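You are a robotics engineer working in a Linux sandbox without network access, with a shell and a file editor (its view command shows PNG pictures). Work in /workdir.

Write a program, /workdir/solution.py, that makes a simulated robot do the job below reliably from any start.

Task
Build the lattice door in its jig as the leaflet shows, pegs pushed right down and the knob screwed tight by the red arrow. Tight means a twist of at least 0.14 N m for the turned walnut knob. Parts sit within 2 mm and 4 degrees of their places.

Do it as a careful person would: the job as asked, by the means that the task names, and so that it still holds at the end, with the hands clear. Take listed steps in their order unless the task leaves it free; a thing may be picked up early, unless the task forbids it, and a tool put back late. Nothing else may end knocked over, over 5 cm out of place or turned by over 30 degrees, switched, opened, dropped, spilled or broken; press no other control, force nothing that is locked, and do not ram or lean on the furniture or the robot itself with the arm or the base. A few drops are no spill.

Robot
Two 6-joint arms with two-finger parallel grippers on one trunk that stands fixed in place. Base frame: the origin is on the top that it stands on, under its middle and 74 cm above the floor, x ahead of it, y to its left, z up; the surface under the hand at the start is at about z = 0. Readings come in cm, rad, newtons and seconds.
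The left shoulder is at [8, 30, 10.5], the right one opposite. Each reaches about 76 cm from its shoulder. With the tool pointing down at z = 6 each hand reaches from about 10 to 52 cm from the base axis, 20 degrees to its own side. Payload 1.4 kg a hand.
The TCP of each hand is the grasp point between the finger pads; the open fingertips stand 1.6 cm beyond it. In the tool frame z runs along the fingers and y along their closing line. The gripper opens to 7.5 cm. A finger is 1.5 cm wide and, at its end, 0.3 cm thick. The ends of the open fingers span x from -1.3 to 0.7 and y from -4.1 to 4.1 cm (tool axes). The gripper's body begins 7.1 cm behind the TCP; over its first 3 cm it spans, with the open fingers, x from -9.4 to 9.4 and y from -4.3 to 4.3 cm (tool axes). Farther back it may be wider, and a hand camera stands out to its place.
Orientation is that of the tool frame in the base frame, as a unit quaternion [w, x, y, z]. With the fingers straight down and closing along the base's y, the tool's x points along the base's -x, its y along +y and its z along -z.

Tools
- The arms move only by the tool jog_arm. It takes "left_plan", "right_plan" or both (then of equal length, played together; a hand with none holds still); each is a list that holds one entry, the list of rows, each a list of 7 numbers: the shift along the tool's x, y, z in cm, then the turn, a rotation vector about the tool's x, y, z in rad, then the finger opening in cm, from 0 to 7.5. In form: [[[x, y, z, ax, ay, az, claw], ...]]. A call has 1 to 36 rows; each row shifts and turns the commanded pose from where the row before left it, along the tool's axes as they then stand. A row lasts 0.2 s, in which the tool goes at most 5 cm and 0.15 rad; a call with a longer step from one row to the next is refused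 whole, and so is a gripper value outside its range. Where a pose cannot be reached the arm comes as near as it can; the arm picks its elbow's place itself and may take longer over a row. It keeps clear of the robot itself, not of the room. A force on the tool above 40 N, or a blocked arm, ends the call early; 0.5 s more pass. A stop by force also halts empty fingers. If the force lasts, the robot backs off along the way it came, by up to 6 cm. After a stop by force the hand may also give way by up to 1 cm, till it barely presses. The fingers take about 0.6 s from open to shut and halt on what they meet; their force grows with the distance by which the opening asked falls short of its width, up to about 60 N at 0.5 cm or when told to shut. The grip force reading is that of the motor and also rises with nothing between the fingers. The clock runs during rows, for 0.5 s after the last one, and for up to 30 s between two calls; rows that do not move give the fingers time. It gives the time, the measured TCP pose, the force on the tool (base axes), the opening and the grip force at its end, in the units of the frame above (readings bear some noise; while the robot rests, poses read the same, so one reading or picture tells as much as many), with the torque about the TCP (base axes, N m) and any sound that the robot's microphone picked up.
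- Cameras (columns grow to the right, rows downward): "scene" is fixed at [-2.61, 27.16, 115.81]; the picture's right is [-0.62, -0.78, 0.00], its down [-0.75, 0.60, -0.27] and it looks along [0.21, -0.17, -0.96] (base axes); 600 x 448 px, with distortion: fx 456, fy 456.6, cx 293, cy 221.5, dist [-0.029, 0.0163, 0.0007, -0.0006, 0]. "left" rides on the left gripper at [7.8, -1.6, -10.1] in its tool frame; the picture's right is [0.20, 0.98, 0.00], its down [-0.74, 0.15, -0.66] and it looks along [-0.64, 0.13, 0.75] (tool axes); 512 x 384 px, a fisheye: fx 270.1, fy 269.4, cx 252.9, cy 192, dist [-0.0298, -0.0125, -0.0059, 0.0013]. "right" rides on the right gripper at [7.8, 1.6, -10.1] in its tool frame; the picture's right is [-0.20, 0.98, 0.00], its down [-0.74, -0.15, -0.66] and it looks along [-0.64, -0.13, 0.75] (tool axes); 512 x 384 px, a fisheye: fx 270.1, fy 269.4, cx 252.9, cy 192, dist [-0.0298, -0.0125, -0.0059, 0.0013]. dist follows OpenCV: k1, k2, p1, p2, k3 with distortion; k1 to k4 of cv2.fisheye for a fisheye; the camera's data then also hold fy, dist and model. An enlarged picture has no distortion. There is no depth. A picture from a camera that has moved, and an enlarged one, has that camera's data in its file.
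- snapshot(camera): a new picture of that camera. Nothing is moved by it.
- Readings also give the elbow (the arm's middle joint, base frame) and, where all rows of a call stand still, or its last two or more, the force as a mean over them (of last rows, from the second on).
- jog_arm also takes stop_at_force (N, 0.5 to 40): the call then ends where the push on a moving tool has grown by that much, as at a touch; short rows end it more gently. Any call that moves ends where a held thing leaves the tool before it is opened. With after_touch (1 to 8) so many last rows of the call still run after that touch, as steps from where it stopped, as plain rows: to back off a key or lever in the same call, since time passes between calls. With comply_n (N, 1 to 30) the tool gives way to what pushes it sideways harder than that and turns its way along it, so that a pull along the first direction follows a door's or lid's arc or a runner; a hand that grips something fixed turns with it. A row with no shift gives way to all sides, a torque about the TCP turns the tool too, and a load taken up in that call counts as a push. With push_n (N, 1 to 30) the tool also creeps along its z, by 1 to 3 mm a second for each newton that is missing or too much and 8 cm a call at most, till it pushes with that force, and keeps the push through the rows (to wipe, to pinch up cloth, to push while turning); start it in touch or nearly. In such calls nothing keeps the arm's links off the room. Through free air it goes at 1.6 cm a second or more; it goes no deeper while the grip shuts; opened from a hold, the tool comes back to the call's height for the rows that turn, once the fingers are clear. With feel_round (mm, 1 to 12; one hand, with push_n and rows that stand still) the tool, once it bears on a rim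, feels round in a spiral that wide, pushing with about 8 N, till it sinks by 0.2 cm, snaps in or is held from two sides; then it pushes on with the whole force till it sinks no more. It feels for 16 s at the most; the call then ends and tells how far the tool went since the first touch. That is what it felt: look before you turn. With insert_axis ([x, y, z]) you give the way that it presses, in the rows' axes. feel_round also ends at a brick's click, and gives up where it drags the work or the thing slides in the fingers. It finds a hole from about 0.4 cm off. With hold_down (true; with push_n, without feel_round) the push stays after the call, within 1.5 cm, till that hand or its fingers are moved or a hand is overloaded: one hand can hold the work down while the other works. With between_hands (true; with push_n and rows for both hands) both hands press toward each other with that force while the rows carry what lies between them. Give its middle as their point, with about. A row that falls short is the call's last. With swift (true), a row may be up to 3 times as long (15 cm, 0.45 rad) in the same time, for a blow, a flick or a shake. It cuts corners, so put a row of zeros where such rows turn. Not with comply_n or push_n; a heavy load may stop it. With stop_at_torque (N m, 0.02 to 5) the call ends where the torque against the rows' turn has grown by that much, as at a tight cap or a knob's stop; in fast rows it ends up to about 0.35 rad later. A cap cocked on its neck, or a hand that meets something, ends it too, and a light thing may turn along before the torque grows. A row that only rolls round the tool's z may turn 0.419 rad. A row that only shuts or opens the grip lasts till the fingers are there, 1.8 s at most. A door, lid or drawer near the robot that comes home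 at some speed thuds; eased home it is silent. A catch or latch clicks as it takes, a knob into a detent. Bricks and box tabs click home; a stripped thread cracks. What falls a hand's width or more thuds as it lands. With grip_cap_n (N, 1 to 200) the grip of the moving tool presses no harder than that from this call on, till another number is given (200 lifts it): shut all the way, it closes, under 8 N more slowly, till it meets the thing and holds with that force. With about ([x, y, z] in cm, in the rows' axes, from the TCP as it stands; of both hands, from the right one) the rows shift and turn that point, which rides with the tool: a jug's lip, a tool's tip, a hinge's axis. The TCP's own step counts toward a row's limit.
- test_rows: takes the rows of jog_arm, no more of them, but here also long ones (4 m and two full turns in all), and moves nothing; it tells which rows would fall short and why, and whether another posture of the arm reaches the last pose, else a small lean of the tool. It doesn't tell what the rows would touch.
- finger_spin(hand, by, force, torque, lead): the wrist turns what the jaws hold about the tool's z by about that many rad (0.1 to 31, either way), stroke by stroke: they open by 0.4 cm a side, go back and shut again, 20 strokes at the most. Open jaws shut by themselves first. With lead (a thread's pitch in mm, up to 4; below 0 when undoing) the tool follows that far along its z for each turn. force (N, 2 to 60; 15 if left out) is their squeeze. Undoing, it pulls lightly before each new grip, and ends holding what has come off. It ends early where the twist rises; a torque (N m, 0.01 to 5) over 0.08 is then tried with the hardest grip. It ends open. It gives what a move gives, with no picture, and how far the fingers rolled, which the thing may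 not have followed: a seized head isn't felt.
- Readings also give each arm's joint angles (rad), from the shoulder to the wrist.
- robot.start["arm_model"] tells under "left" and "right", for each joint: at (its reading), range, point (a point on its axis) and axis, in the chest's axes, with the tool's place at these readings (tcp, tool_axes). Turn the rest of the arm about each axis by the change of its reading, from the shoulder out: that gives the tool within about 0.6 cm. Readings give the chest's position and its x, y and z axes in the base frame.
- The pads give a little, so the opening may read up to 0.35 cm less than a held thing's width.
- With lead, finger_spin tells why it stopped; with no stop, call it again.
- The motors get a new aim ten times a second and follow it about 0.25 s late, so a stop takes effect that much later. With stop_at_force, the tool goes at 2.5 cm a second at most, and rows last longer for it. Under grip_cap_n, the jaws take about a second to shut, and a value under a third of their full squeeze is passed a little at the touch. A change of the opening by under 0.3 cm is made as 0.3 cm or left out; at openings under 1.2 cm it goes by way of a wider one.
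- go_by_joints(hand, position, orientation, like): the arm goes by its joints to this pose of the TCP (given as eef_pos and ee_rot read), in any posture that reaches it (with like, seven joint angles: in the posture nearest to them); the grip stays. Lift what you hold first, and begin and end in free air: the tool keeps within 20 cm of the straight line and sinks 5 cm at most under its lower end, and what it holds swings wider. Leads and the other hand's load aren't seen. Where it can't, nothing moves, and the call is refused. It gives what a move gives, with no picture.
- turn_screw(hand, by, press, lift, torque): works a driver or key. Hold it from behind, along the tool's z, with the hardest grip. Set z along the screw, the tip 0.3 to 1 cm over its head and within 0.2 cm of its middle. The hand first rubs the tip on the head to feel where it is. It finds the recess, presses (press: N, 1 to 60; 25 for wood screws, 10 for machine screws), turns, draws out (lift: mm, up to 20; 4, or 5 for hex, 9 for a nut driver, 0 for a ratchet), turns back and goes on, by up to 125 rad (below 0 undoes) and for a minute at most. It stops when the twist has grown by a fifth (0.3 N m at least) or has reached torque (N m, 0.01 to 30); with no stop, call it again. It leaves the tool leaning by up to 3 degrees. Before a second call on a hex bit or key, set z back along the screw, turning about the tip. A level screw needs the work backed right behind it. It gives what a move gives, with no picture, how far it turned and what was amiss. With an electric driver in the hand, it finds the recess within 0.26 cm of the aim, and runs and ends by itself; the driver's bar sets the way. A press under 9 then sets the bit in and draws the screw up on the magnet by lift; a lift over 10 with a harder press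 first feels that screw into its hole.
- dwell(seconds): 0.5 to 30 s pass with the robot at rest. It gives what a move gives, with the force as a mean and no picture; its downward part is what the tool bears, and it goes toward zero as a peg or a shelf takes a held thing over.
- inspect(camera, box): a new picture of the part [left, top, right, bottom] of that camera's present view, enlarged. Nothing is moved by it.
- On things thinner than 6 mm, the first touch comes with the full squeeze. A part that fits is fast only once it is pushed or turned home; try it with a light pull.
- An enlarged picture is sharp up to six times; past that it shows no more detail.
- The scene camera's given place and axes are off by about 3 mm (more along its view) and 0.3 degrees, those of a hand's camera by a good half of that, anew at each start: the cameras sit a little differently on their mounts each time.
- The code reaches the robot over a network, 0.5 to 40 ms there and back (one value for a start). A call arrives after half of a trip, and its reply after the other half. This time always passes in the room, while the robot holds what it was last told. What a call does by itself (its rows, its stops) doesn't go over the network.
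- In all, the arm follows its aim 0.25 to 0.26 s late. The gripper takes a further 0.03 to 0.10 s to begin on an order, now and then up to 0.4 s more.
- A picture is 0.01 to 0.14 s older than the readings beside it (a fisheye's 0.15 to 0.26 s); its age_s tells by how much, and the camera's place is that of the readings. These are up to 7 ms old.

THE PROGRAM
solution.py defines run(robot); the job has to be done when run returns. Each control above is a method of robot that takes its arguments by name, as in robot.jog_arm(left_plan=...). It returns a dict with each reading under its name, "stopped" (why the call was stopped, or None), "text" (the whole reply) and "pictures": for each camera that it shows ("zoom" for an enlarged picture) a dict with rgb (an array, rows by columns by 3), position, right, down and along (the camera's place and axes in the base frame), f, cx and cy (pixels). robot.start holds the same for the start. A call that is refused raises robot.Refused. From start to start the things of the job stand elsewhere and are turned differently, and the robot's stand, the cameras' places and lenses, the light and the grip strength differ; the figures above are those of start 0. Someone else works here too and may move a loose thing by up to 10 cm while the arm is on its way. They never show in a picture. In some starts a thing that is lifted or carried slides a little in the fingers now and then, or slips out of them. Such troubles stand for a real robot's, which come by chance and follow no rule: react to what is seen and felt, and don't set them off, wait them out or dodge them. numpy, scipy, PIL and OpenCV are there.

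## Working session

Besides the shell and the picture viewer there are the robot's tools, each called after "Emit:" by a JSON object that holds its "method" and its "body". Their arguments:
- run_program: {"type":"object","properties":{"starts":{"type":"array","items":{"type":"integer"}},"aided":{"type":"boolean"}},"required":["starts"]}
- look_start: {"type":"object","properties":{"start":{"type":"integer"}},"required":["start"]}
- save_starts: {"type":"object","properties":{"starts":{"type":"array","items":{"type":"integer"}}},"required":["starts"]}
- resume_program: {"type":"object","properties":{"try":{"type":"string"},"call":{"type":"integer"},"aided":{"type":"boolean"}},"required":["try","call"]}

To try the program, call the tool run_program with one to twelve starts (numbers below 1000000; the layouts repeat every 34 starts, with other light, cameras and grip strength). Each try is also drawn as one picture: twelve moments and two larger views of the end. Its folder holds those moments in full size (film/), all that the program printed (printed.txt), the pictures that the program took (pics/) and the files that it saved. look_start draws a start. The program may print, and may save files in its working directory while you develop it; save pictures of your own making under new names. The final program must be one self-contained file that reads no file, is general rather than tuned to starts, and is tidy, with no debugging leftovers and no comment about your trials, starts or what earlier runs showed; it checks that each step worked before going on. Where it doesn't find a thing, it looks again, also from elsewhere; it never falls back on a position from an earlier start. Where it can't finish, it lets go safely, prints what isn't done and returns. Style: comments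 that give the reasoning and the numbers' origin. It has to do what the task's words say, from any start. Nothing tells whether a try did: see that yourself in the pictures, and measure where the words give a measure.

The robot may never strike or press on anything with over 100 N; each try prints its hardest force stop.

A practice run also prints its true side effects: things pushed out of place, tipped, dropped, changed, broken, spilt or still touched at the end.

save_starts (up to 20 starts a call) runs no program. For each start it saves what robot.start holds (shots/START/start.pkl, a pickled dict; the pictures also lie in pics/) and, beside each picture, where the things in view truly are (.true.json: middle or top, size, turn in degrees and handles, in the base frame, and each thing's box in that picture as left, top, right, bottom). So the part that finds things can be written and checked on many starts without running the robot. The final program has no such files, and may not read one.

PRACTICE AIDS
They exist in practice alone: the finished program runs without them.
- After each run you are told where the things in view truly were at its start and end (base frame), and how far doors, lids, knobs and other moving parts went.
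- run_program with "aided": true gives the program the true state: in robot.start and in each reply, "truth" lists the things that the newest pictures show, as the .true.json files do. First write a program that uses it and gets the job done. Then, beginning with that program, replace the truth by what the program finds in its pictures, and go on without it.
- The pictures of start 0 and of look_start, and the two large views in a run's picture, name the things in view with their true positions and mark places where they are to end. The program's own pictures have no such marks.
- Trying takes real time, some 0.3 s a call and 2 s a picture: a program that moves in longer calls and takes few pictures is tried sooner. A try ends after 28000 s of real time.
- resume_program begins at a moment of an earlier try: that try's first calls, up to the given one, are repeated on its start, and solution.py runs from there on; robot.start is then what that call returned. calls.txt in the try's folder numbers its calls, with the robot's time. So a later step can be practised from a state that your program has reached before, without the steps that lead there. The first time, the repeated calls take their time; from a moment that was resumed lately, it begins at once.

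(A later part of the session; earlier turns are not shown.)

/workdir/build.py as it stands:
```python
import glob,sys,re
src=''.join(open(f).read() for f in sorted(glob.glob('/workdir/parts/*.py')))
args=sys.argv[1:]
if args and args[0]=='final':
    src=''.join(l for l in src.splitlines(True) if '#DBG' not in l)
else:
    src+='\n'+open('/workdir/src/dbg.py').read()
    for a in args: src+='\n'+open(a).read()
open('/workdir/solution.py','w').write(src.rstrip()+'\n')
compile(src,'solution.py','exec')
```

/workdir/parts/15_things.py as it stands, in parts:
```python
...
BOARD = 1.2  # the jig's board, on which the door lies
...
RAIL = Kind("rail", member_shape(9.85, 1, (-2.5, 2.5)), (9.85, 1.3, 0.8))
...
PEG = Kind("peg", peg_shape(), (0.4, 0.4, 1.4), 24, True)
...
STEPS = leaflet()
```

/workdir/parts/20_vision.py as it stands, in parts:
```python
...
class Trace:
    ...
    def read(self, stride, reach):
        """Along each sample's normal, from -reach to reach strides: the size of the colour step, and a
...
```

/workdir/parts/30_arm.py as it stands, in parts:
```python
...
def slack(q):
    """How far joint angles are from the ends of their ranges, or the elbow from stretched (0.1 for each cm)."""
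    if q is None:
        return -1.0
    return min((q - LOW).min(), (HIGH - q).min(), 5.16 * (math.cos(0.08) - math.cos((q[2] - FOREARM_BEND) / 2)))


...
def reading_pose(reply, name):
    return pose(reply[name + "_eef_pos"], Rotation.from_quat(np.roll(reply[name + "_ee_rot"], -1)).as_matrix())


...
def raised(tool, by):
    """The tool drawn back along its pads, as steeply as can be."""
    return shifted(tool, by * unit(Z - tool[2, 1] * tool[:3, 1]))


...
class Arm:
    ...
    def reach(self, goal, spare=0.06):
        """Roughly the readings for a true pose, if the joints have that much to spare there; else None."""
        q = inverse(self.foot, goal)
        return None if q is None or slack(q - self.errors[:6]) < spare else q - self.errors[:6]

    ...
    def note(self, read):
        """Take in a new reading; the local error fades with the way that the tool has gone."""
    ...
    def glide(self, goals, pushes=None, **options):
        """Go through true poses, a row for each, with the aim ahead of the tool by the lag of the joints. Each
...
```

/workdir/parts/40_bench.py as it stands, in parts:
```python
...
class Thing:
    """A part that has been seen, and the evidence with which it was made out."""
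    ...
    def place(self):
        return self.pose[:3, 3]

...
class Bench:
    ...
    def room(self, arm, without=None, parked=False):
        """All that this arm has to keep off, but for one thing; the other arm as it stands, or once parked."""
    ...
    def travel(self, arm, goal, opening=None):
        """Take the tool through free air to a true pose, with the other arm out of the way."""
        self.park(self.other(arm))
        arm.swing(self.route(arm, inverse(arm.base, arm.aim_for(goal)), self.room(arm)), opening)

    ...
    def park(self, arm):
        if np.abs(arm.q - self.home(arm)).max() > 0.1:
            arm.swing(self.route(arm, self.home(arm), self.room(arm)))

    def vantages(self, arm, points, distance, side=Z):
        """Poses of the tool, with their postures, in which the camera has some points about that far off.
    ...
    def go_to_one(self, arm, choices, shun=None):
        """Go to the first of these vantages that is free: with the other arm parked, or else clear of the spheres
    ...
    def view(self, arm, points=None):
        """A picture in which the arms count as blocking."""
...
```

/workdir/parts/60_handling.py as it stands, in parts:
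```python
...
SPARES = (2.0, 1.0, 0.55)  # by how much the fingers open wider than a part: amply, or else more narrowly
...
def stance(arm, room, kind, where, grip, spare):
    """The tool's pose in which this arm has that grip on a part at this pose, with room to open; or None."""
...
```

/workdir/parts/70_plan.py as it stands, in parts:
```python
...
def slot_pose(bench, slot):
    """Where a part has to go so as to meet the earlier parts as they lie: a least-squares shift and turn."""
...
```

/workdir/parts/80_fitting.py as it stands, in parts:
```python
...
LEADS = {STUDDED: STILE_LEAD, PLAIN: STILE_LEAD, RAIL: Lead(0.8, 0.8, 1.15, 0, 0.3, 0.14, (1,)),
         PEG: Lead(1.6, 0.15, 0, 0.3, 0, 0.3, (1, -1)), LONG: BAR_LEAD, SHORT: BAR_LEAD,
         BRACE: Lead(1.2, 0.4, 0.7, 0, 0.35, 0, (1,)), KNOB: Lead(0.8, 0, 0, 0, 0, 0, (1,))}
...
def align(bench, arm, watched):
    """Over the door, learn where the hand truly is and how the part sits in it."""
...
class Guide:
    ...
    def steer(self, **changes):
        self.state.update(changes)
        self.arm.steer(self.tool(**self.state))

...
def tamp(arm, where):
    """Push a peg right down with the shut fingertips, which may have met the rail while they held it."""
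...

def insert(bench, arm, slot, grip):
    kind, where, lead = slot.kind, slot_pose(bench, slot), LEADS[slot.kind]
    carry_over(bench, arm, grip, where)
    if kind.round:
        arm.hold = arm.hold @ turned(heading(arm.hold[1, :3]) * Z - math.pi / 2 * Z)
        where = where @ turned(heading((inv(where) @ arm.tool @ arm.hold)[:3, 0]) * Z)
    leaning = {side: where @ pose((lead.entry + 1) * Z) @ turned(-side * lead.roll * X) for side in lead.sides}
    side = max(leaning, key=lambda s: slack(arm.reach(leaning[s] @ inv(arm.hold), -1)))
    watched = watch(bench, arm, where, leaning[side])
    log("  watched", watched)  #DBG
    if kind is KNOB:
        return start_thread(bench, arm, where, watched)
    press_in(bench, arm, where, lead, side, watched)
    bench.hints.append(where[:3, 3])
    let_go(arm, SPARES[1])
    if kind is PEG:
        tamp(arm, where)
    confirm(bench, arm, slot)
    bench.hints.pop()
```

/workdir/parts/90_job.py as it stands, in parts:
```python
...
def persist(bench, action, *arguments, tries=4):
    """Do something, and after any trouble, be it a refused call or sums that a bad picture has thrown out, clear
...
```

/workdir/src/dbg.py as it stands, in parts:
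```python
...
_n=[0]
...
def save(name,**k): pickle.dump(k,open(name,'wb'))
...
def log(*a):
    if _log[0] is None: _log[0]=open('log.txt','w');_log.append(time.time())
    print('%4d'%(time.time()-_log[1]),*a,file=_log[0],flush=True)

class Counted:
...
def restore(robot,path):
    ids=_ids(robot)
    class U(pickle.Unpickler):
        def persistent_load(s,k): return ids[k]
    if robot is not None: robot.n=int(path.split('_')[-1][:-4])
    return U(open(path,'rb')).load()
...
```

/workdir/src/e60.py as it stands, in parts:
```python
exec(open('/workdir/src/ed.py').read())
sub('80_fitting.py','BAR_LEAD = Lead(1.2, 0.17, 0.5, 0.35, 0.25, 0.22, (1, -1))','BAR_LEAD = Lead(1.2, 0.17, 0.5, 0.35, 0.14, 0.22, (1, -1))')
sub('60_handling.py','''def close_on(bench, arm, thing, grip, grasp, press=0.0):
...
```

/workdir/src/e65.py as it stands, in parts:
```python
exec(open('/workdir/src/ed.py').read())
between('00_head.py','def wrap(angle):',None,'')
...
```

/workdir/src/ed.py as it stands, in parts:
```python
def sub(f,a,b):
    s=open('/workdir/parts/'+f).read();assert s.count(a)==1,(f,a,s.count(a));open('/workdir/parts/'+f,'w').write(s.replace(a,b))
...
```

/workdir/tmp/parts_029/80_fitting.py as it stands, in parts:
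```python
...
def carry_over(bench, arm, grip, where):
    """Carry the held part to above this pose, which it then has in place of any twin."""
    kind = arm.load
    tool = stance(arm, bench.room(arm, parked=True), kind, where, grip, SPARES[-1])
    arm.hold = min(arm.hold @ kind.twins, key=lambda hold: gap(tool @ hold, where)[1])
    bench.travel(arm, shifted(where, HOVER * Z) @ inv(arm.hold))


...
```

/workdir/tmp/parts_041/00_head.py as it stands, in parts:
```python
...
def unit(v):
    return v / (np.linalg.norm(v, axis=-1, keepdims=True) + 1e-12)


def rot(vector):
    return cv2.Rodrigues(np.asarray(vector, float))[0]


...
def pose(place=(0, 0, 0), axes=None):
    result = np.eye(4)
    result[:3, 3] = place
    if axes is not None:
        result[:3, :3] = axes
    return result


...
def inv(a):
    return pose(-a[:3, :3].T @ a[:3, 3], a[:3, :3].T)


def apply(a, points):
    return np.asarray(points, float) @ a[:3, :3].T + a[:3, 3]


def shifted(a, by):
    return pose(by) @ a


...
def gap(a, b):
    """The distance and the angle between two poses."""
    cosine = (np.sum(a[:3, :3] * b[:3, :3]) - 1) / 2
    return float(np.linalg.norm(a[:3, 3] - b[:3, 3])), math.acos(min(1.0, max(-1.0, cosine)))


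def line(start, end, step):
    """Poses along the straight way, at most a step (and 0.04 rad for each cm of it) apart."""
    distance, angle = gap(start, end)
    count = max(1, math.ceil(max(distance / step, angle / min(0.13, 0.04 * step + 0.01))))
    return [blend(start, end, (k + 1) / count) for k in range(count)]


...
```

```bash
cd /workdir && sed -n 190,215p parts/15_things.py; cat parts/60_handling.py
```

```text
    """A part's place in the jig's frame. Each guide (slot, x, y, axes) names an earlier part that it has to
    meet at that point, along those axes."""

    def __init__(self, kind, x, y, height, yaw=0.0, guides=()):
        self.kind, self.pose, self.guides = kind, pose((x, y, BOARD + height), rot(yaw * math.pi * Z)), guides


def leaflet():
    """The leaflet's steps, each a list of slots whose order is free. The red arrow lies toward -x."""
    stiles = {a: Slot(kind, a * 8.55, 0, 0.8, a / 2) for a, kind in ((-1, STUDDED), (1, PLAIN))}
    rails = {b: Slot(RAIL, 0, b * 11.05, 0.8, (b + 1) / 2, [(stiles[a], a * 8.55, b * 11.05, "xy") for a in stiles])
             for b in (-1, 1)}
    pegs = [Slot(PEG, a * 8.55, b * 11.05, 1.4, 0, [(rails[b], a * 8.55, b * 11.05, "xy")]) for a, b in CORNERS]
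    longs = {a: Slot(LONG, a * 2.5, 0, 1.0, 0.5, [(rails[b], a * 2.5, b * 10, "xy") for b in rails]) for a in (-1, 1)}
    shorts = {b: Slot(SHORT, 0, b * 5, 1.0, 0, [(stiles[a], a * 7.5, b * 5, "xy") for a in stiles]
                      + [(longs[a], a * 2.5, b * 5, "xy") for a in longs]) for b in (0, -1, 1)}
    braces = [Slot(BRACE, a * 5, b * 7.5, 1.0, -a * b / 4,
                   [(longs[a], a * 2.75, b * 9.75, "x"), (rails[b], a * 2.75, b * 9.75, "y"),
                    (stiles[a], a * 7.25, b * 5.25, "x"), (shorts[b], a * 7.25, b * 5.25, "y")]) for a, b in CORNERS]
    knob = Slot(KNOB, STUD[1] - 8.55, 0, 2.85, 0, [(stiles[-1], -8.55, 0, "xy")])
    return [[stiles[-1]], [stiles[1]], list(rails.values()), pegs, list(longs.values()), list(shorts.values()),
            braces, [knob]]


STEPS = leaflet()

# ------------------------------------------------------------------------------- taking and putting down

HOVER = 4.0  # height over a grip from which a hand takes its last look and comes down
SPARES = (2.0, 1.0, 0.55)  # by how much the fingers open wider than a part: amply, or else more narrowly
STEEP = -0.58  # the tool's z has to point down this much, or the palm meets the bench


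def stance(arm, room, kind, where, grip, spare):
    """The tool's pose in which this arm has that grip on a part at this pose, with room to open; or None."""
    tools, options = where @ kind.twins @ grip.tool, []
    for tool in tools[tools[:, 2, 2] < STEEP]:
        q = arm.reach(tool, 0.12)
        above = None if q is None else arm.reach(raised(tool, HOVER), 0.1)
        if above is not None:
            options.append((0.2 * abs(q[5]) - min(slack(q), 0.5), tool, q, above))
    for _, tool, q, above in sorted(options, key=lambda option: option[0]):
        openings = (min(grip.width + share * spare, 7.8) for share in (1.3, 0.6, 0))
        if all(room.clearance(arm.spheres(q, opening, False)) > -0.05 for opening in openings):
            if arm.allowed(q) and arm.allowed(above):
                return tool
    return None


def close_ups(bench, arm, kind, where):
    """A view of the part as far as it lies ahead of the fingers, and for a long part a nearer one too."""
    points = carried(inv(arm.tool) @ where, kind.spheres)[:, :3]
    xs, views = points[:, 0], []
    for far in (30, 5)[:1 + (kind.half[0] > 5)]:
        ahead = points[(xs > min(-2.5, xs.max() - 3)) & (xs < max(far, xs.min() + 4))]
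        views.append(bench.view(arm, np.vstack([apply(arm.tool, ahead + 2 * way) for way in (X, Y, -X, -Y)])))
    return views


def ends_show(kind, fit):
    """A part that has been shifted along its length fits its long edges just as well, and maybe a notch too. So
    the outline across the end that is best in view has to show, and the other if it is over 25 px long."""
    lengths, agreed = np.zeros((2, 2))
    for trace in fit.traces:
        rows = kind.shape.rows[trace.row]
        across = trace.length * trace.outline * (np.abs(unit(rows[:, 3:6])[:, 0]) < 0.8)
        ends = across * (np.outer((-1, 1), rows[:, 0]) > kind.half[0] - 0.25)
        lengths, agreed = lengths + ends.sum(axis=1), agreed + ends @ trace.agreed
    fit.ends = np.round(agreed / (lengths + 1e-9), 2), lengths.astype(int)  #DBG
    return np.all(agreed >= 0.12 * lengths * (lengths >= min(lengths.max(), 25)))


def slid(views, kind, where, others):
    """Few edges tell where a part lies along its length, so a fit may miss that; try it at one place after another."""
    starts = [where @ pose(along * X) for along in np.arange(-1.5, 1.6, 0.25)]
    doubt = [0.1, 0.02, 0.02, 0.005, 0.002, 0.002]
    fits = [match(views, [(kind.shape, start)], start, doubt, others) for start in starts]
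    found = [(fit.score, fit.motion @ start) for fit, start in zip(fits, starts) if fit.sound and ends_show(kind, fit)]
    log("  slid", [(round(s, 2), round((inv(where) @ w)[0, 3], 2)) for s, w in found])  #DBG
    return max(found, key=lambda entry: entry[0], default=(0, None))[1]


def sight(bench, arm, thing, doubt):
    """Fit a loose part anew; someone may have moved it. If it has not gone far, it still rests on the same ground,
    so it tells the hand's height too."""
    kind, others = thing.kind, bench.bodies(-0.25) + [(t.kind.shape, t.pose, -0.05) for t in bench.loose]
    views = close_ups(bench, arm, kind, thing.pose) + [bench.view(arm) for _ in range(int(kind.half[0] > 5))]
    before = arm.tool  #DBG
    # Near the bases, the two arms disagree by up to 1 cm, and a fit does not find a small part from so far off.
    for offset in (0 * X, X, -X, Y, -Y)[:1 + 4 * kind.round]:
        start = shifted(thing.pose, 0.8 * offset)
        fit = arm.locate(views, [(kind.shape, start)], others, looseness(arm, thing, doubt))
        if fit:
            break
    if offset.any(): log("  OFFSET", offset, bool(fit))  #DBG
    dump("sight", views[0], fit)  #DBG
    if fit: log("  sight %.2f %d" % (fit.score, fit.support), deg(untwist(inv(thing.pose) @ fit.motion @ thing.pose)), "arm", (arm.tool - before)[:3, 3], "ends", kind.round or (ends_show(kind, fit), *fit.ends))  #DBG
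    moved = fit and fit.motion @ start
    doubted = len(bench.failures(thing.place, 0.7)) > 2  # and found here each time
    if fit and kind.round:  # its turn about its own axis does not show
        moved[:3, :3] = swung(thing.pose[:3, 2], moved[:3, 2]) @ thing.pose[:3, :3]
    elif fit and not (ends_show(kind, fit) or doubted):
        moved = slid(views, kind, moved, others)
    limits = [1.5, 1.5 if kind.round else 1, 1] + [math.pi if doubted else 0.4] * 3
    if moved is None or np.any(np.abs(untwist(inv(thing.pose) @ moved)) > limits):
        raise Trouble(f"the {kind.name} is not where it was")
    thing.pose = moved


def squared(kind, hold):
    """A hold as the shut pads leave it: the part midway between them, and square to them."""
    axes = hold[:3, :3]
    if kind.round:
        now, then = axes[:, 2], unit(axes[:, 2] * [1, 0, 1])
    else:
        now = axes[:, np.abs(axes[1]).argmax()]
        then = np.sign(now[1]) * Y
    square = pose(1.1 * Z, swung(now, then)) @ pose(-1.1 * Z) @ hold
    return shifted(square, -square[1, 3] * Y)


def measure_hold(bench, arm, views=None, doubt=1.0):
    """Fit the held part. It may have slid or tipped between the pads, but hardly in any other way."""
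    kind, tool = arm.load, arm.tool
    views = views or close_ups(bench, arm, kind, tool @ arm.hold)
    fit = match(views, [(kind.shape, tool @ arm.hold)], tool @ pose(1.1 * Z),
                np.multiply([0.12, 0.04, 0.1, 0.012, 0.03, 0.012], doubt), bench.bodies(-0.03))
    for view in views: dump("hold", view, fit)  #DBG
    hold = inv(tool) @ fit.motion @ tool @ arm.hold
    log("  hold %.2f %d" % (fit.score, fit.support), deg(untwist(pose(-1.1 * Z) @ hold @ inv(arm.hold) @ pose(1.1 * Z))), "sd", fit.covariance is not None and deg(np.sqrt(np.diag(fit.covariance))))  #DBG
    if not fit.sound:
        return False
    arm.hold = hold
    return True


def come_down(bench, arm, thing, grasp):
    """From the hover, come down by sight till the tool has the pose grasp in a part's frame."""
    sight(bench, arm, thing, 0.4)
    arm.steer(raised(thing.pose @ grasp, 1.7))
    sight(bench, arm, thing, 0.1)
    for height in (0.6, 0):
        arm.steer(raised(thing.pose @ grasp, height))
    if gap(arm.tool, thing.pose @ grasp)[0] > 0.5:
        log("  miss", (arm.tool - thing.pose @ grasp)[:3, 3], arm.lag)  #DBG
        raise Trouble(f"the fingers met something beside the {thing.kind.name}")


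def close_on(bench, arm, thing, grip, grasp, press=0.0):
    """Come down on a part and shut. With press, the hand is aimed that much lower, so that fingertips that should
    skim the ground surely do."""
    come_down(bench, arm, thing, grasp)
    arm.settle(thing.pose @ grasp, 0.08, 3)
    log("  grasp miss", deg(untwist(inv(thing.pose @ grasp) @ arm.tool)), "sag", (arm.aim - arm.read)[:3, 3], press)  #DBG
    if press:
        arm.glide([shifted(thing.pose @ grasp, -press * Z)])
    arm.play(opening=0, rest=2, grip_cap_n=200)
    width = (grip.after or grip).width
    log("  width", arm.width, width, arm.reply[arm.name + "_finger_force"])  #DBG
    # The pads give, so the opening reads a little under the part's width.
    if not max(0.15, width - 0.4) < arm.width < width + 0.1:
        arm.play(opening=grip.width + SPARES[1], rest=2)
        raise Trouble(f"the fingers did not get the {thing.kind.name} squarely")
    arm.load, arm.hold = thing.kind, squared(thing.kind, inv(arm.tool) @ thing.pose)


def take(bench, arm, thing, grip, spare):
    """Pick a loose part up, and learn how it sits in the fingers. If that fails, its place needs a look."""
    kind = thing.kind
    tool = stance(arm, bench.room(arm, thing, parked=True), kind, thing.pose, grip, spare)
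    tips, underside = ((spheres @ [0, 0, 1, -1]).min() for spheres in (
        carried(tool, hand_spheres(grip.width + spare)), carried(thing.pose, kind.spheres)))
    bench.misses.append((thing.place, tool))
    bench.travel(arm, raised(tool, HOVER), grip.width + spare)
    bench.loose.remove(thing)
    bench.hints.append(thing.place)
    close_on(bench, arm, thing, grip, inv(thing.pose) @ tool, 0.3 * (tips < underside + 0.15 and kind is not KNOB))
    arm.rise(HOVER + 0.5)
    seen = measure_hold(bench, arm, doubt=3 if grip.after else 1) or measure_hold(bench, arm, doubt=3)
    if not seen and kind is not PEG:  # the fingers may hide a peg
        raise Trouble(f"the {kind.name} is not to be seen in the fingers")
    bench.hints.pop()
    bench.misses = [miss for miss in bench.misses if np.linalg.norm(miss[0] - bench.misses[-1][0]) > 2]


def shove(bench, arm, thing, start, behind, end):
    """Push a part along with the shut fingertips, through these poses in its frame. They give up once they trail
    by 2.5 cm, which takes about 7 N. The part then needs a look."""
    bench.misses.append((thing.place, thing.pose @ start))
    bench.travel(arm, raised(thing.pose @ start, HOVER), 0)
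    bench.loose.remove(thing)
    bench.hints.append(thing.place)
    come_down(bench, arm, thing, start)
    for goal in thing.pose @ np.array([behind] + line(behind, end, 1)):
        arm.glide([goal])
        log("  shove", (arm.tool - goal)[:3, 3], arm.reply[arm.name + "_wrist_force"])  #DBG
        if gap(arm.tool, goal)[0] > 2.5:
            break
    arm.move(arm.tool @ inv(end) @ blend(end, start, 0.1))
    arm.rise(HOVER + 1)


def let_go(arm, spare):
    """Open the fingers and draw them out."""
    arm.load = arm.hold = None
    arm.play(opening=arm.width + spare + 0.1, rest=2)
    arm.rise(HOVER + 0.5)


def carry_over(bench, arm, grip, where, height=HOVER):
    """Carry the held part to above this pose, which it then has in place of any twin."""
    kind = arm.load
    tool = stance(arm, bench.room(arm, parked=True), kind, where, grip, SPARES[2])
    if tool is None:
        raise Trouble(f"there is no room to put the {kind.name} down")
    arm.hold = min(arm.hold @ kind.twins, key=lambda hold: gap(tool @ hold, where)[1])
    bench.travel(arm, shifted(where, height * Z) @ inv(arm.hold))


def set_down(bench, arm, grip, where):
    """Put the held part on the mat. The arm is soft, so aiming 0.2 cm too low just makes sure of the touch."""
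    carry_over(bench, arm, grip, where)
    measure_hold(bench, arm, doubt=1.5)
    for height in (1.5, 0.4, -0.2):
        arm.steer(shifted(where, height * Z) @ inv(arm.hold))
    log("  set down", deg(untwist(inv(where) @ arm.tool @ arm.hold)))  #DBG
    if (arm.tool @ arm.hold - where)[2, 3] > 0.9:
        bench.misses.append((where[:3, 3], arm.tool))
        bench.hints.append(where[:3, 3])
        raise Trouble(f"something lies under the {arm.load.name}")
    bench.loose.append(Thing(arm.load, shifted(where, (arm.tool @ arm.hold - where)[:3, 3] * [1, 1, 0])))
    let_go(arm, SPARES[0])


def hand_over(bench, giver, held, where, grip):
    """Let the other hand take the held part over in the air, with that grip."""
    kind, taker = giver.load, bench.other(giver)
    carry_over(bench, giver, held, where, 0)
    measure_hold(bench, giver, doubt=1.5)
    thing, room = Thing(kind, giver.tool @ giver.hold), bench.room(taker)
    room.spheres = giver.spheres(giver.q, loaded=False) + [0, 0, 0, 0.2]
    tool = stance(taker, room, kind, thing.pose, grip, SPARES[0])
    if tool is None:
        raise Trouble(f"the {kind.name} has slid too far to be handed over")
    hover = inverse(taker.base, taker.aim_for(raised(tool, HOVER)))
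    taker.swing(bench.route(taker, hover, bench.room(taker)), grip.width + SPARES[0])
    close_on(bench, taker, thing, grip, inv(thing.pose) @ tool)
    let_go(giver, SPARES[0])
    bench.park(giver)
    if not measure_hold(bench, taker, doubt=2):
        raise Trouble(f"the {kind.name} is not to be seen in the fingers")
```

```bash
cd /workdir && cat > src/x70.py <<'E'
def revive(robot,cp):
    robot=Counted(robot,0,900);bench=restore(robot,cp);bench.robot=robot
    for a in bench.arms:
        a.robot=robot;a.reply=robot.start;a.note(reading_pose(robot.start,a.name));a.aim=a.read;a.astray=True;a.lag=np.zeros(6)
        a.opening=a.width=min(robot.start[a.name+'_width'],7.5);a.load=a.hold=None
    return bench
def truth(bench,tag):
    r=bench.robot.snapshot(camera='scene')
    print(tag)
    for t in r['truth']:
        if any(k in t['name'] for k in ('rail','stile','peg')): print('  ',{k:v for k,v in t.items() if k not in('box','handles','size')})
def run(robot):
    bench=revive(robot,'/workdir/runs/045_start34/cp_750.pkl')
    pegs=STEPS[3]
    for s in pegs[:2]: bench.placed[s]=Thing(PEG,slot_pose(bench,s))
    for at in ([27.978,-22.223],[41.451,-21.179]):
        bench.loose.remove(min((t for t in bench.loose if t.kind is PEG),key=lambda t:np.linalg.norm(t.place[:2]-at)))
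    for a in bench.arms: bench.park(a)
    truth(bench,'start')
    right,left=bench.arms
    where=slot_pose(bench,pegs[2])
    pts=apply(bench.jig,[(x,-11.05,2) for x in (-11,0,11)])
    for side in (unit(bench.jig[:3,:3]@[0,-1,0.5]),unit(bench.jig[:3,:3]@[1,-0.3,0.7])):
        for arm in (right,left):
            if any(bench.go_to_one(arm,bench.vantages(arm,pts,d,side)[:6]) for d in (22,28)):
                for k,p in enumerate((pts,pts[:1]+np.array([X,Y,-X,-Y])*3,pts[2:]+np.array([X,Y,-X,-Y])*3)):
                    v=bench.view(arm,p);_n[0]+=1;Image.fromarray(v.rgb.astype(np.uint8)).save('v%02d.png'%_n[0])
                break
    arm=left
    top=shifted(where,bench.jig[:3,:3]@[-1.5,0,-1.2])
    tool=stance(arm,bench.room(arm,parked=True),PEG,where,PEG.grips[0],SPARES[2])
    bench.travel(arm,raised(tool,6),0)
    tamp(arm,top)
    for a in bench.arms: bench.park(a)
    truth(bench,'tamped')
E
python3 build.py src/x70.py; grep -n "class View" -A22 parts/20_vision.py
```

```text
62:class View:
63-    """A picture without distortion, the pose of its camera, and the bodies of the robot that block it."""
64-
65-    def __init__(self, picture, camera, palette, blockers=()):
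66-        self.rgb, self.f = picture["rgb"], picture["f"]
67-        self.centre = np.array([picture["cx"], picture["cy"]])
68-        self.camera, self.palette, self.blockers = camera, palette, list(blockers)
69-        self.size, self.balls = np.array(self.rgb.shape[1::-1]), np.zeros((0, 4))
70-
71-    def project(self, points):
72-        local = apply(inv(self.camera), points)
73-        return self.centre + self.f * local[..., :2] / np.maximum(local[..., 2:], 0.1)
74-
75-    def inside(self, pixels, border=2):
76-        return np.all((pixels >= border) & (pixels <= self.size - 1 - border), axis=-1)
77-
78-    def rays(self, pixels):
79-        flat = (np.asarray(pixels, float) - self.centre) / self.f
80-        return unit(flat @ self.camera[:3, :2].T + self.camera[:3, 2])
81-
82-    def on_level(self, pixels, height):
83-        rays = self.rays(pixels)
84-        return self.camera[:3, 3] + rays * ((height - self.camera[2, 3]) / np.minimum(rays[..., 2:], -0.02))
```

Emit:
{"method": "resume_program", "body": {"try": "045_start34", "call": 943, "aided": true}}

```text
start 34: the program ran to its end; ended at 719 s after 28 calls; force stops 0; side effects: none; picture: runs/046_start34/film.png
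truly, at the start (base frame, cm): studded cherry stile middle [29.1, 36.9, 1.2], turned 4.0 degrees; cherry door rail middle [26.5, 51.0, 0.8], turned -175.0 degrees; plain cherry stile middle [36.3, 42.4, 0.8], turned -180.0 degrees; cherry door rail middle [26.8, 62.9, 0.8], turned -19.0 degrees; long lattice bar middle [49.7, 3.9, 0.6], turned -101.0 degrees; long lattice bar middle [33.5, -5.5, 1.5], turned 0.0 degrees; short lattice bar middle [33.5, -8.5, 1.5], turned 0.0 degrees; short lattice bar middle [14.1, -26.5, 0.6], turned 97.0 degrees; short lattice bar middle [33.5, -14.5, 1.5], turned 0.0 degrees; pointed walnut brace middle [45.6, -33.4, 0.6], turned -42.0 degrees; walnut peg middle [27.8, -22.0, 2.3], turned 179.0 degrees; pointed walnut brace middle [60.0, -17.2, 0.6], turned -79.0 degrees; walnut peg middle [27.7, -37.5, 1.4], turned -71.0 degrees; pointed walnut brace middle [46.6, -17.0, 0.2], turned 117.0 degrees; walnut peg middle [39.1, -26.5, 2.3], turned -90.0 degrees; pointed walnut brace middle [20.6, -34.0, 0.6], turned -42.0 degrees
truly, at the end (base frame, cm): studded cherry stile middle [25.4, 17.1, 2.4], turned -90.0 degrees; cherry door rail middle [34.1, 28.1, 2.0], turned 180.0 degrees; plain cherry stile middle [42.6, 17.0, 2.0], turned 90.0 degrees; cherry door rail middle [34.0, 6.2, 2.4], turned 2.0 degrees; long lattice bar middle [49.7, 3.9, 0.6], turned -101.0 degrees; long lattice bar middle [33.5, -5.5, 1.5], turned 0.0 degrees; short lattice bar middle [33.5, -8.5, 1.5], turned 0.0 degrees; short lattice bar middle [14.1, -26.5, 0.6], turned 97.0 degrees; short lattice bar middle [33.5, -14.5, 1.5], turned 0.0 degrees; pointed walnut brace middle [45.6, -33.4, 0.6], turned -42.0 degrees; walnut peg middle [25.5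, 5.7, 2.9], turned 150.0 degrees; pointed walnut brace middle [60.0, -17.2, 0.6], turned -79.0 degrees; walnut peg middle [27.7, -37.5, 1.4], turned -71.0 degrees; pointed walnut brace middle [46.6, -17.0, 0.2], turned 117.0 degrees; pointed walnut brace middle [20.6, -34.0, 0.6], turned -42.0 degrees; walnut peg middle [25.5, 28.1, 2.6], turned 126.0 degrees
start
   {'name': 'studded cherry stile', 'centre': [25.5, 17.1, 2.4], 'yaw': -90.0, 'tilt': 0, 'foot_top_z': [1.2, 3.6]}
   {'name': 'cherry door rail', 'centre': [34.1, 28.1, 2.0], 'yaw': 180.0, 'tilt': 0, 'foot_top_z': [1.2, 2.8]}
   {'name': 'plain cherry stile', 'centre': [42.6, 16.9, 2.0], 'yaw': 90.0, 'tilt': 0, 'foot_top_z': [1.2, 2.8]}
   {'name': 'cherry door rail', 'centre': [34.0, 6.2, 2.4], 'yaw': 2.0, 'tilt': 3, 'foot_top_z': [1.2, 3.7]}
   {'name': 'walnut peg', 'centre': [25.5, 6.0, 2.6], 'yaw': 148.0, 'tilt': 1, 'foot_top_z': [1.2, 4.0]}
   {'name': 'walnut peg', 'centre': [27.7, -37.5, 1.4], 'yaw': -71.0, 'tilt': 0, 'foot_top_z': [0.0, 2.8]}
   {'name': 'walnut peg', 'centre': [39.1, -26.5, 2.3], 'yaw': -90.0, 'tilt': 0, 'foot_top_z': [0.9, 3.7]}
tamped
   {'name': 'studded cherry stile', 'centre': [25.4, 17.1, 2.4], 'yaw': -90.0, 'tilt': 0, 'foot_top_z': [1.2, 3.6]}
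   {'name': 'cherry door rail', 'centre': [34.1, 28.1, 2.0], 'yaw': 180.0, 'tilt': 0, 'foot_top_z': [1.2, 2.8]}
   {'name': 'plain cherry stile', 'centre': [42.6, 17.0, 2.0], 'yaw': 90.0, 'tilt': 0, 'foot_top_z': [1.2, 2.8]}
   {'name': 'cherry door rail', 'centre': [34.0, 6.2, 2.4], 'yaw': 2.0, 'tilt': 17, 'foot_top_z': [1.2, 3.7]}
   {'name': 'walnut peg', 'centre': [25.5, 5.7, 2.9], 'yaw': 150.0, 'tilt': 17, 'foot_top_z': [1.4, 4.4]}
   {'name': 'walnut peg', 'centre': [27.7, -37.5, 1.4], 'yaw': -71.0, 'tilt': 0, 'foot_top_z': [0.0, 2.8]}
   {'name': 'walnut peg', 'centre': [39.1, -26.5, 2.3], 'yaw': -90.0, 'tilt': 0, 'foot_top_z': [0.9, 3.7]}
```

```bash
cd /workdir && cp -r parts tmp/parts_045 && cat > src/e70.py <<'E'
exec(open('/workdir/src/ed.py').read())
sub('80_fitting.py','''def insert(bench, arm, slot, grip):
    kind, where, lead = slot.kind, slot_pose(bench, slot), LEADS[slot.kind]
    carry_over(bench, arm, grip, where)
''','''def reseat_rail(bench, arm, slot):
    """A peg that jams in a rail can lever the rail's other end up onto the stile's shoulder. The next peg, still
    in the fingers, pushes that end outward from inside the frame, so lightly that a seated rail does not tip."""
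    rail, x, y, _ = slot.guides[0]
    outward, axes = np.sign(y) * bench.jig[:3, 1], (arm.tool @ arm.hold)[:3, :3]
    middle = apply(bench.jig, (0.7 * x, y, BOARD + 0.9 + PEG.half[2]))  # its foot is 0.5 cm above the pane
    touch = pose(middle - (RAIL.half[1] + PEG.half[0]) * outward, axes) @ inv(arm.hold)
    start = shifted(touch, -1.6 * outward)
    arm.steer(shifted(start, 3 * Z))
    align(bench, arm, False)
    for height in (1, 0):
        arm.steer(shifted(start, height * Z))
    goals = line(start, touch, 0.15) + [touch] * 4
    arm.glide(goals, [(arm.hold[:3, 3], force * outward) for force in np.linspace(0, 2, len(goals))])
    log("  reseat", (arm.tool - touch)[:3, 3] @ bench.jig[:3, :3])  #DBG
    arm.glide([start, shifted(start, 3 * Z)])
    bench.placed[rail].pose = slot_pose(bench, rail)


def best_side(bench, arm, slot, where, leaning):
    """The side to which a part leans is the one that the joints allow best. A peg's top should lean away from its
    rail's middle: if it then jams as it is righted, it presses the rail's other end down and does not lift it."""
    inward = unit((bench.placed[slot.guides[0][0]].place - where[:3, 3]) * [1, 1, 0]) if slot.kind is PEG else 0 * Z
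    spares = {side: slack(arm.reach(part @ inv(arm.hold), -1)) for side, part in leaning.items()}
    log("  sides", {side: (round(spares[side], 2), round(side * where[:3, 1] @ inward, 2)) for side in spares})  #DBG
    return max(spares, key=lambda side: (min(spares[side], 0.05), spares[side] - side * where[:3, 1] @ inward))


def insert(bench, arm, slot, grip):
    kind, where, lead = slot.kind, slot_pose(bench, slot), LEADS[slot.kind]
    carry_over(bench, arm, grip, where)
    if kind is PEG and (bench.setbacks or gap(where, bench.jig @ slot.pose)[0] > 0.2):
        reseat_rail(bench, arm, slot)
        where = slot_pose(bench, slot)
''')
sub('80_fitting.py','''    side = max(leaning, key=lambda s: slack(arm.reach(leaning[s] @ inv(arm.hold), -1)))
''','''    side = best_side(bench, arm, slot, where, leaning)
''')
E
python3 src/e70.py; grep -n "def line" -A8 parts/00_head.py; grep -n "def gap" -A5 parts/00_head.py; sed -n 178,189p parts/15_things.py
python3 - <<'E'
s=open('/workdir/src/x70.py').read()
s=s[:s.index("    right,left=bench.arms")]+'''    bench.placed[STEPS[2][0]].pose=bench.jig@STEPS[2][0].pose@pose((0,0.16,0),rot(0.019*Z))
    for k in range(2):
        bench.setbacks=0
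        persist(bench,fit_one,tries=2)
        for a in bench.arms: bench.park(a)
        truth(bench,'after')
'''
open('/workdir/src/x71.py','w').write(s)
E
python3 build.py src/x71.py
```

```text
93:def line(start, end, step):
94-    """Poses along the straight way, at most a step (and 0.04 rad for each cm of it) apart."""
95-    distance, angle = gap(start, end)
96-    count = max(1, math.ceil(max(distance / step, angle / min(0.13, 0.04 * step + 0.01))))
97-    return [blend(start, end, (k + 1) / count) for k in range(count)]
98-
99-
100-def heading(vector):
101-    return math.atan2(vector[1], vector[0])
87:def gap(a, b):
88-    """The distance and the angle between two poses."""
89-    cosine = (np.sum(a[:3, :3] * b[:3, :3]) - 1) / 2
90-    return float(np.linalg.norm(a[:3, 3] - b[:3, 3])), math.acos(min(1.0, max(-1.0, cosine)))
91-
92-
STUDDED = Kind("studded stile", member_shape(12.35, -1, (-5, 0, 5), True), (12.35, 1.3, 0.8))
PLAIN = Kind("plain stile", member_shape(12.35, -1, (-5, 0, 5)), (12.35, 1.3, 0.8))
RAIL = Kind("rail", member_shape(9.85, 1, (-2.5, 2.5)), (9.85, 1.3, 0.8))
LONG = Kind("long bar", bar_shape(10.3, 1, (-5, 0, 5)), (10.3, 0.25, 0.6), 2)
SHORT = Kind("short bar", bar_shape(7.8, -1, (-2.5, 2.5)), (7.8, 0.25, 0.6), 2)
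BRACE = Kind("brace", brace_shape(), (3.15, 0.2, 0.6), 2, True)
PEG = Kind("peg", peg_shape(), (0.4, 0.4, 1.4), 24, True)
KNOB = Kind("knob", knob_shape(), (1.4, 1.4, 1.25), 24)
KINDS = [STUDDED, PLAIN, RAIL, LONG, SHORT, BRACE, PEG, KNOB]


class Slot:
```

Emit:
{"method": "resume_program", "body": {"try": "045_start34", "call": 943, "aided": true}}

```text
start 34: the program ran to its end; ended at 873 s after 217 calls; force stops 0; side effects: none; picture: runs/047_start34/film.png
truly, at the start (base frame, cm): studded cherry stile middle [29.1, 36.9, 1.2], turned 4.0 degrees; cherry door rail middle [26.5, 51.0, 0.8], turned -175.0 degrees; plain cherry stile middle [36.3, 42.4, 0.8], turned -180.0 degrees; cherry door rail middle [26.8, 62.9, 0.8], turned -19.0 degrees; long lattice bar middle [49.7, 3.9, 0.6], turned -101.0 degrees; long lattice bar middle [33.5, -5.5, 1.5], turned 0.0 degrees; short lattice bar middle [33.5, -8.5, 1.5], turned 0.0 degrees; short lattice bar middle [14.1, -26.5, 0.6], turned 97.0 degrees; short lattice bar middle [33.5, -14.5, 1.5], turned 0.0 degrees; pointed walnut brace middle [45.6, -33.4, 0.6], turned -42.0 degrees; walnut peg middle [27.8, -22.0, 2.3], turned 179.0 degrees; pointed walnut brace middle [60.0, -17.2, 0.6], turned -79.0 degrees; walnut peg middle [27.7, -37.5, 1.4], turned -71.0 degrees; pointed walnut brace middle [46.6, -17.0, 0.2], turned 117.0 degrees; walnut peg middle [39.1, -26.5, 2.3], turned -90.0 degrees; pointed walnut brace middle [20.6, -34.0, 0.6], turned -42.0 degrees
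truly, at the end (base frame, cm): studded cherry stile middle [25.4, 17.0, 2.4], turned -90.0 degrees; cherry door rail middle [34.0, 28.1, 2.0], turned 180.0 degrees; plain cherry stile middle [42.5, 17.0, 2.0], turned 90.0 degrees; cherry door rail middle [33.9, 6.0, 2.0], turned 0.0 degrees; long lattice bar middle [49.7, 3.9, 0.6], turned -101.0 degrees; long lattice bar middle [33.5, -5.5, 1.5], turned 0.0 degrees; short lattice bar middle [33.5, -8.5, 1.5], turned 0.0 degrees; short lattice bar middle [14.1, -26.5, 0.6], turned 97.0 degrees; short lattice bar middle [33.5, -14.5, 1.5], turned 0.0 degrees; pointed walnut brace middle [45.6, -33.4, 0.6], turned -42.0 degrees; walnut peg middle [25.4, 6.0, 2.6], turned 146.0 degrees; pointed walnut brace middle [60.0, -17.2, 0.6], turned -79.0 degrees; walnut peg middle [42.5, 28.1, 2.6], turned 91.0 degrees; pointed walnut brace middle [46.6, -17.0, 0.2], turned 117.0 degrees; walnut peg middle [42.5, 6.0, 2.6], turned 57.0 degrees; pointed walnut brace middle [20.6, -34.0, 0.6], turned -42.0 degrees
start
   {'name': 'studded cherry stile', 'centre': [25.5, 17.1, 2.4], 'yaw': -90.0, 'tilt': 0, 'foot_top_z': [1.2, 3.6]}
   {'name': 'cherry door rail', 'centre': [34.1, 28.1, 2.0], 'yaw': 180.0, 'tilt': 0, 'foot_top_z': [1.2, 2.8]}
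   {'name': 'plain cherry stile', 'centre': [42.6, 16.9, 2.0], 'yaw': 90.0, 'tilt': 0, 'foot_top_z': [1.2, 2.8]}
   {'name': 'cherry door rail', 'centre': [34.0, 6.2, 2.4], 'yaw': 2.0, 'tilt': 3, 'foot_top_z': [1.2, 3.7]}
   {'name': 'walnut peg', 'centre': [25.5, 6.0, 2.6], 'yaw': 148.0, 'tilt': 1, 'foot_top_z': [1.2, 4.0]}
   {'name': 'walnut peg', 'centre': [27.7, -37.5, 1.4], 'yaw': -71.0, 'tilt': 0, 'foot_top_z': [0.0, 2.8]}
   {'name': 'walnut peg', 'centre': [25.5, 28.1, 2.6], 'yaw': 126.0, 'tilt': 0, 'foot_top_z': [1.2, 4.0]}
after
   {'name': 'studded cherry stile', 'centre': [25.5, 17.1, 2.4], 'yaw': -90.0, 'tilt': 0, 'foot_top_z': [1.2, 3.6]}
   {'name': 'cherry door rail', 'centre': [34.1, 28.1, 2.0], 'yaw': 180.0, 'tilt': 0, 'foot_top_z': [1.2, 2.8]}
   {'name': 'plain cherry stile', 'centre': [42.5, 17.1, 2.0], 'yaw': 90.0, 'tilt': 0, 'foot_top_z': [1.2, 2.8]}
   {'name': 'cherry door rail', 'centre': [33.9, 6.0, 2.0], 'yaw': 0.0, 'tilt': 0, 'foot_top_z': [1.2, 2.8]}
   {'name': 'walnut peg', 'centre': [25.4, 6.0, 2.6], 'yaw': 146.0, 'tilt': 0, 'foot_top_z': [1.2, 4.0]}
   {'name': 'walnut peg', 'centre': [27.7, -37.5, 1.4], 'yaw': -71.0, 'tilt': 0, 'foot_top_z': [0.0, 2.8]}
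   {'name': 'walnut peg', 'centre': [25.5, 28.1, 2.6], 'yaw': 126.0, 'tilt': 0, 'foot_top_z': [1.2, 4.0]}
after
   {'name': 'studded cherry stile', 'centre': [25.4, 17.0, 2.4], 'yaw': -90.0, 'tilt': 0, 'foot_top_z': [1.2, 3.6]}
   {'name': 'cherry door rail', 'centre': [34.0, 28.1, 2.0], 'yaw': 180.0, 'tilt': 0, 'foot_top_z': [1.2, 2.8]}
   {'name': 'plain cherry stile', 'centre': [42.5, 17.0, 2.0], 'yaw': 90.0, 'tilt': 0, 'foot_top_z': [1.2, 2.8]}
   {'name': 'cherry door rail', 'centre': [33.9, 6.0, 2.0], 'yaw': 0.0, 'tilt': 0, 'foot_top_z': [1.2, 2.8]}
   {'name': 'walnut peg', 'centre': [25.4, 6.0, 2.6], 'yaw': 146.0, 'tilt': 0, 'foot_top_z': [1.2, 4.0]}
   {'name': 'walnut peg', 'centre': [42.5, 28.1, 2.6], 'yaw': 91.0, 'tilt': 0, 'foot_top_z': [1.2, 4.0]}
   {'name': 'walnut peg', 'centre': [25.4, 28.1, 2.6], 'yaw': 124.0, 'tilt': 0, 'foot_top_z': [1.2, 4.0]}
```

```bash
cd /workdir && grep -E "reseat|sides|attempt|TROUBLE|tamp|refit rail" runs/047_start34/log.txt | cut -c1-200
python3 - <<'E'
s=open('/workdir/src/x70.py').read()
s=s[:s.index("def run(robot)")]+'''def run(robot):
    robot=Counted(robot,0,900);bench=restore(robot,'/workdir/runs/045_start34/cp_750.pkl');bench.robot=robot
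    for k in range(4):
        bench.setbacks=int(k>0)
        persist(bench,fit_one,tries=2)
    for a in bench.arms: bench.park(a)
    truth(bench,'after')
'''
open('/workdir/src/x72.py','w').write(s)
E
python3 build.py src/x72.py
```

```text
  26   reseat [ 0.176 -0.195  0.236]
  27   sides {1: (np.float64(0.57), np.float64(0.25)), -1: (-1.0, np.float64(-0.25))}
  29   attempt 0 [1 1 1] [ 0.086  0.014  0.078 -0.149 -0.324 -0.201]
  46   tamp [-0.603  1.405 -0.924]
  52   refit rail 0.48 307 [-0.559 -0.587 -0.066] [0.047 0.026]
  70   sides {1: (np.float64(0.39), np.float64(-0.0)), -1: (np.float64(0.34), np.float64(0.0))}
  72   attempt 0 [1 1 1] [0. 0. 0. 0. 0. 0.]
  85   tamp [ 0.389 -0.817 -0.404]
```

Emit:
{"method": "resume_program", "body": {"try": "045_start34", "call": 750, "aided": true}}

```text
start 34: the program ran to its end; ended at 903 s after 390 calls; force stops 0; side effects: none; picture: runs/048_start34/film.png
truly, at the start (base frame, cm): studded cherry stile middle [29.1, 36.9, 1.2], turned 4.0 degrees; cherry door rail middle [26.5, 51.0, 0.8], turned -175.0 degrees; plain cherry stile middle [36.3, 42.4, 0.8], turned -180.0 degrees; cherry door rail middle [26.8, 62.9, 0.8], turned -19.0 degrees; long lattice bar middle [49.7, 3.9, 0.6], turned -101.0 degrees; long lattice bar middle [33.5, -5.5, 1.5], turned 0.0 degrees; short lattice bar middle [33.5, -8.5, 1.5], turned 0.0 degrees; short lattice bar middle [14.1, -26.5, 0.6], turned 97.0 degrees; short lattice bar middle [33.5, -14.5, 1.5], turned 0.0 degrees; pointed walnut brace middle [45.6, -33.4, 0.6], turned -42.0 degrees; walnut peg middle [27.8, -22.0, 2.3], turned 179.0 degrees; pointed walnut brace middle [60.0, -17.2, 0.6], turned -79.0 degrees; walnut peg middle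 [27.7, -37.5, 1.4], turned -71.0 degrees; pointed walnut brace middle [46.6, -17.0, 0.2], turned 117.0 degrees; walnut peg middle [39.1, -26.5, 2.3], turned -90.0 degrees; pointed walnut brace middle [20.6, -34.0, 0.6], turned -42.0 degrees
truly, at the end (base frame, cm): studded cherry stile middle [25.4, 17.0, 2.4], turned -90.0 degrees; cherry door rail middle [34.0, 28.1, 2.0], turned 180.0 degrees; plain cherry stile middle [42.5, 17.0, 2.0], turned 90.0 degrees; cherry door rail middle [33.9, 6.0, 2.0], turned 0.0 degrees; long lattice bar middle [49.7, 3.9, 0.6], turned -101.0 degrees; long lattice bar middle [33.5, -5.5, 1.5], turned 0.0 degrees; short lattice bar middle [33.5, -8.5, 1.5], turned 0.0 degrees; short lattice bar middle [14.1, -26.5, 0.6], turned 97.0 degrees; short lattice bar middle [33.5, -14.5, 1.5], turned 0.0 degrees; pointed walnut brace middle [45.6, -33.4, 0.6], turned -42.0 degrees; walnut peg middle [25.4, 6.0, 2.6], turned 146.0 degrees; pointed walnut brace middle [60.0, -17.2, 0.6], turned -79.0 degrees; walnut peg middle [42.5, 6.0, 2.6], turned 105.0 degrees; pointed walnut brace middle [46.6, -17.0, 0.2], turned 117.0 degrees; walnut peg middle [25.4, 28.1, 2.6], turned 34.0 degrees; pointed walnut brace middle [20.6, -34.0, 0.6], turned -42.0 degrees
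after
   {'name': 'studded cherry stile', 'centre': [25.4, 17.0, 2.4], 'yaw': -90.0, 'tilt': 0, 'foot_top_z': [1.2, 3.6]}
   {'name': 'cherry door rail', 'centre': [34.0, 28.1, 2.0], 'yaw': 180.0, 'tilt': 0, 'foot_top_z': [1.2, 2.8]}
   {'name': 'plain cherry stile', 'centre': [42.5, 17.0, 2.0], 'yaw': 90.0, 'tilt': 0, 'foot_top_z': [1.2, 2.8]}
   {'name': 'cherry door rail', 'centre': [33.9, 6.0, 2.0], 'yaw': 0.0, 'tilt': 0, 'foot_top_z': [1.2, 2.8]}
   {'name': 'walnut peg', 'centre': [25.4, 6.0, 2.6], 'yaw': 146.0, 'tilt': 0, 'foot_top_z': [1.2, 4.0]}
   {'name': 'walnut peg', 'centre': [42.5, 6.0, 2.6], 'yaw': 105.0, 'tilt': 0, 'foot_top_z': [1.2, 4.0]}
   {'name': 'walnut peg', 'centre': [25.4, 28.1, 2.6], 'yaw': 34.0, 'tilt': 0, 'foot_top_z': [1.2, 4.0]}
```

```bash
cd /workdir && grep -E "CARRY|reseat|sides|attempt|TROUBLE|tamp|refit rail" runs/048_start34/log.txt | cut -c1-200
```

```text
   0 CARRY peg right cost 0.5 +z [ 27.978 -22.223   2.3  ] None  spare 2.0  
   5   sides {1: (-1.0, np.float64(0.26)), -1: (np.float64(0.63), np.float64(-0.26))}
   7   attempt 0 [ 1 -1  1] [0. 0. 0. 0. 0. 0.]
  25   tamp [1.204 1.216 0.473]
  31   refit rail 0.61 143 [ 0.637 -0.01   0.78 ] [0.067 0.066]
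  31   refit rail 0.49 422 [-0.093 -0.11  -0.44 ] [0.047 0.023]
  34 CARRY peg right cost 1.5 +z [ 39.189 -27.073   2.32 ] [15.975  0.292  1.4  ]  spare 2.0  
  47 CARRY peg left cost 0.4 +z [16.046  0.408  1.4  ] None  spare 2.0  
  59   reseat [ 0.023  0.209 -0.123]
  59   sides {1: (np.float64(0.47), np.float64(0.0)), -1: (np.float64(0.42), np.float64(-0.0))}
  61   attempt 0 [1 1 1] [-0.002  0.183 -0.2   -0.023  0.37  -0.092]
  78   tamp [ 0.062 -0.26  -0.418]
  85   refit rail 0.40 463 [0.528 1.825 1.462] [0.069 0.028]
  86 CARRY peg right cost 1.5 +z [ 27.228 -37.675   1.4  ] [15.975  0.292  1.4  ]  spare 2.0  
  98 CARRY peg left cost 0.1 +z [16.009  0.405  1.4  ] None  spare 2.0  
 110   reseat [ 0.234 -0.149  0.119]
 110   sides {1: (np.float64(0.57), np.float64(0.25)), -1: (-1.0, np.float64(-0.25))}
 112   attempt 0 [1 1 1] [ 0.006  0.114  0.059 -0.115 -0.229  0.18 ]
 128   tamp [-0.203  1.254 -0.096]
 135   refit rail 0.68 329 [-0.713  0.373 -0.055] [0.043 0.026]
 135   refit rail 0.45 361 [-0.127 -0.401  0.092] [0.047 0.024]
 135 CARRY peg right cost 1.6 +z [ 41.451 -21.179   2.3  ] [15.975  0.292  1.4  ]  spare 2.0  
 146 CARRY peg left cost 0.3 +z [15.977  0.343  1.4  ] None  spare 2.0  
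 157   reseat [-0.021  0.21  -0.183]
 158   sides {1: (np.float64(0.37), np.float64(-0.01)), -1: (np.float64(0.32), np.float64(0.01))}
 160   attempt 0 [1 1 1] [-0.09   0.067 -0.123  0.371 -0.049 -0.15 ]
 174   tamp [-1.091  0.29  -0.388]
 181   refit rail 0.55 401 [ 0.727 -0.364  0.257] [0.048 0.034]
```

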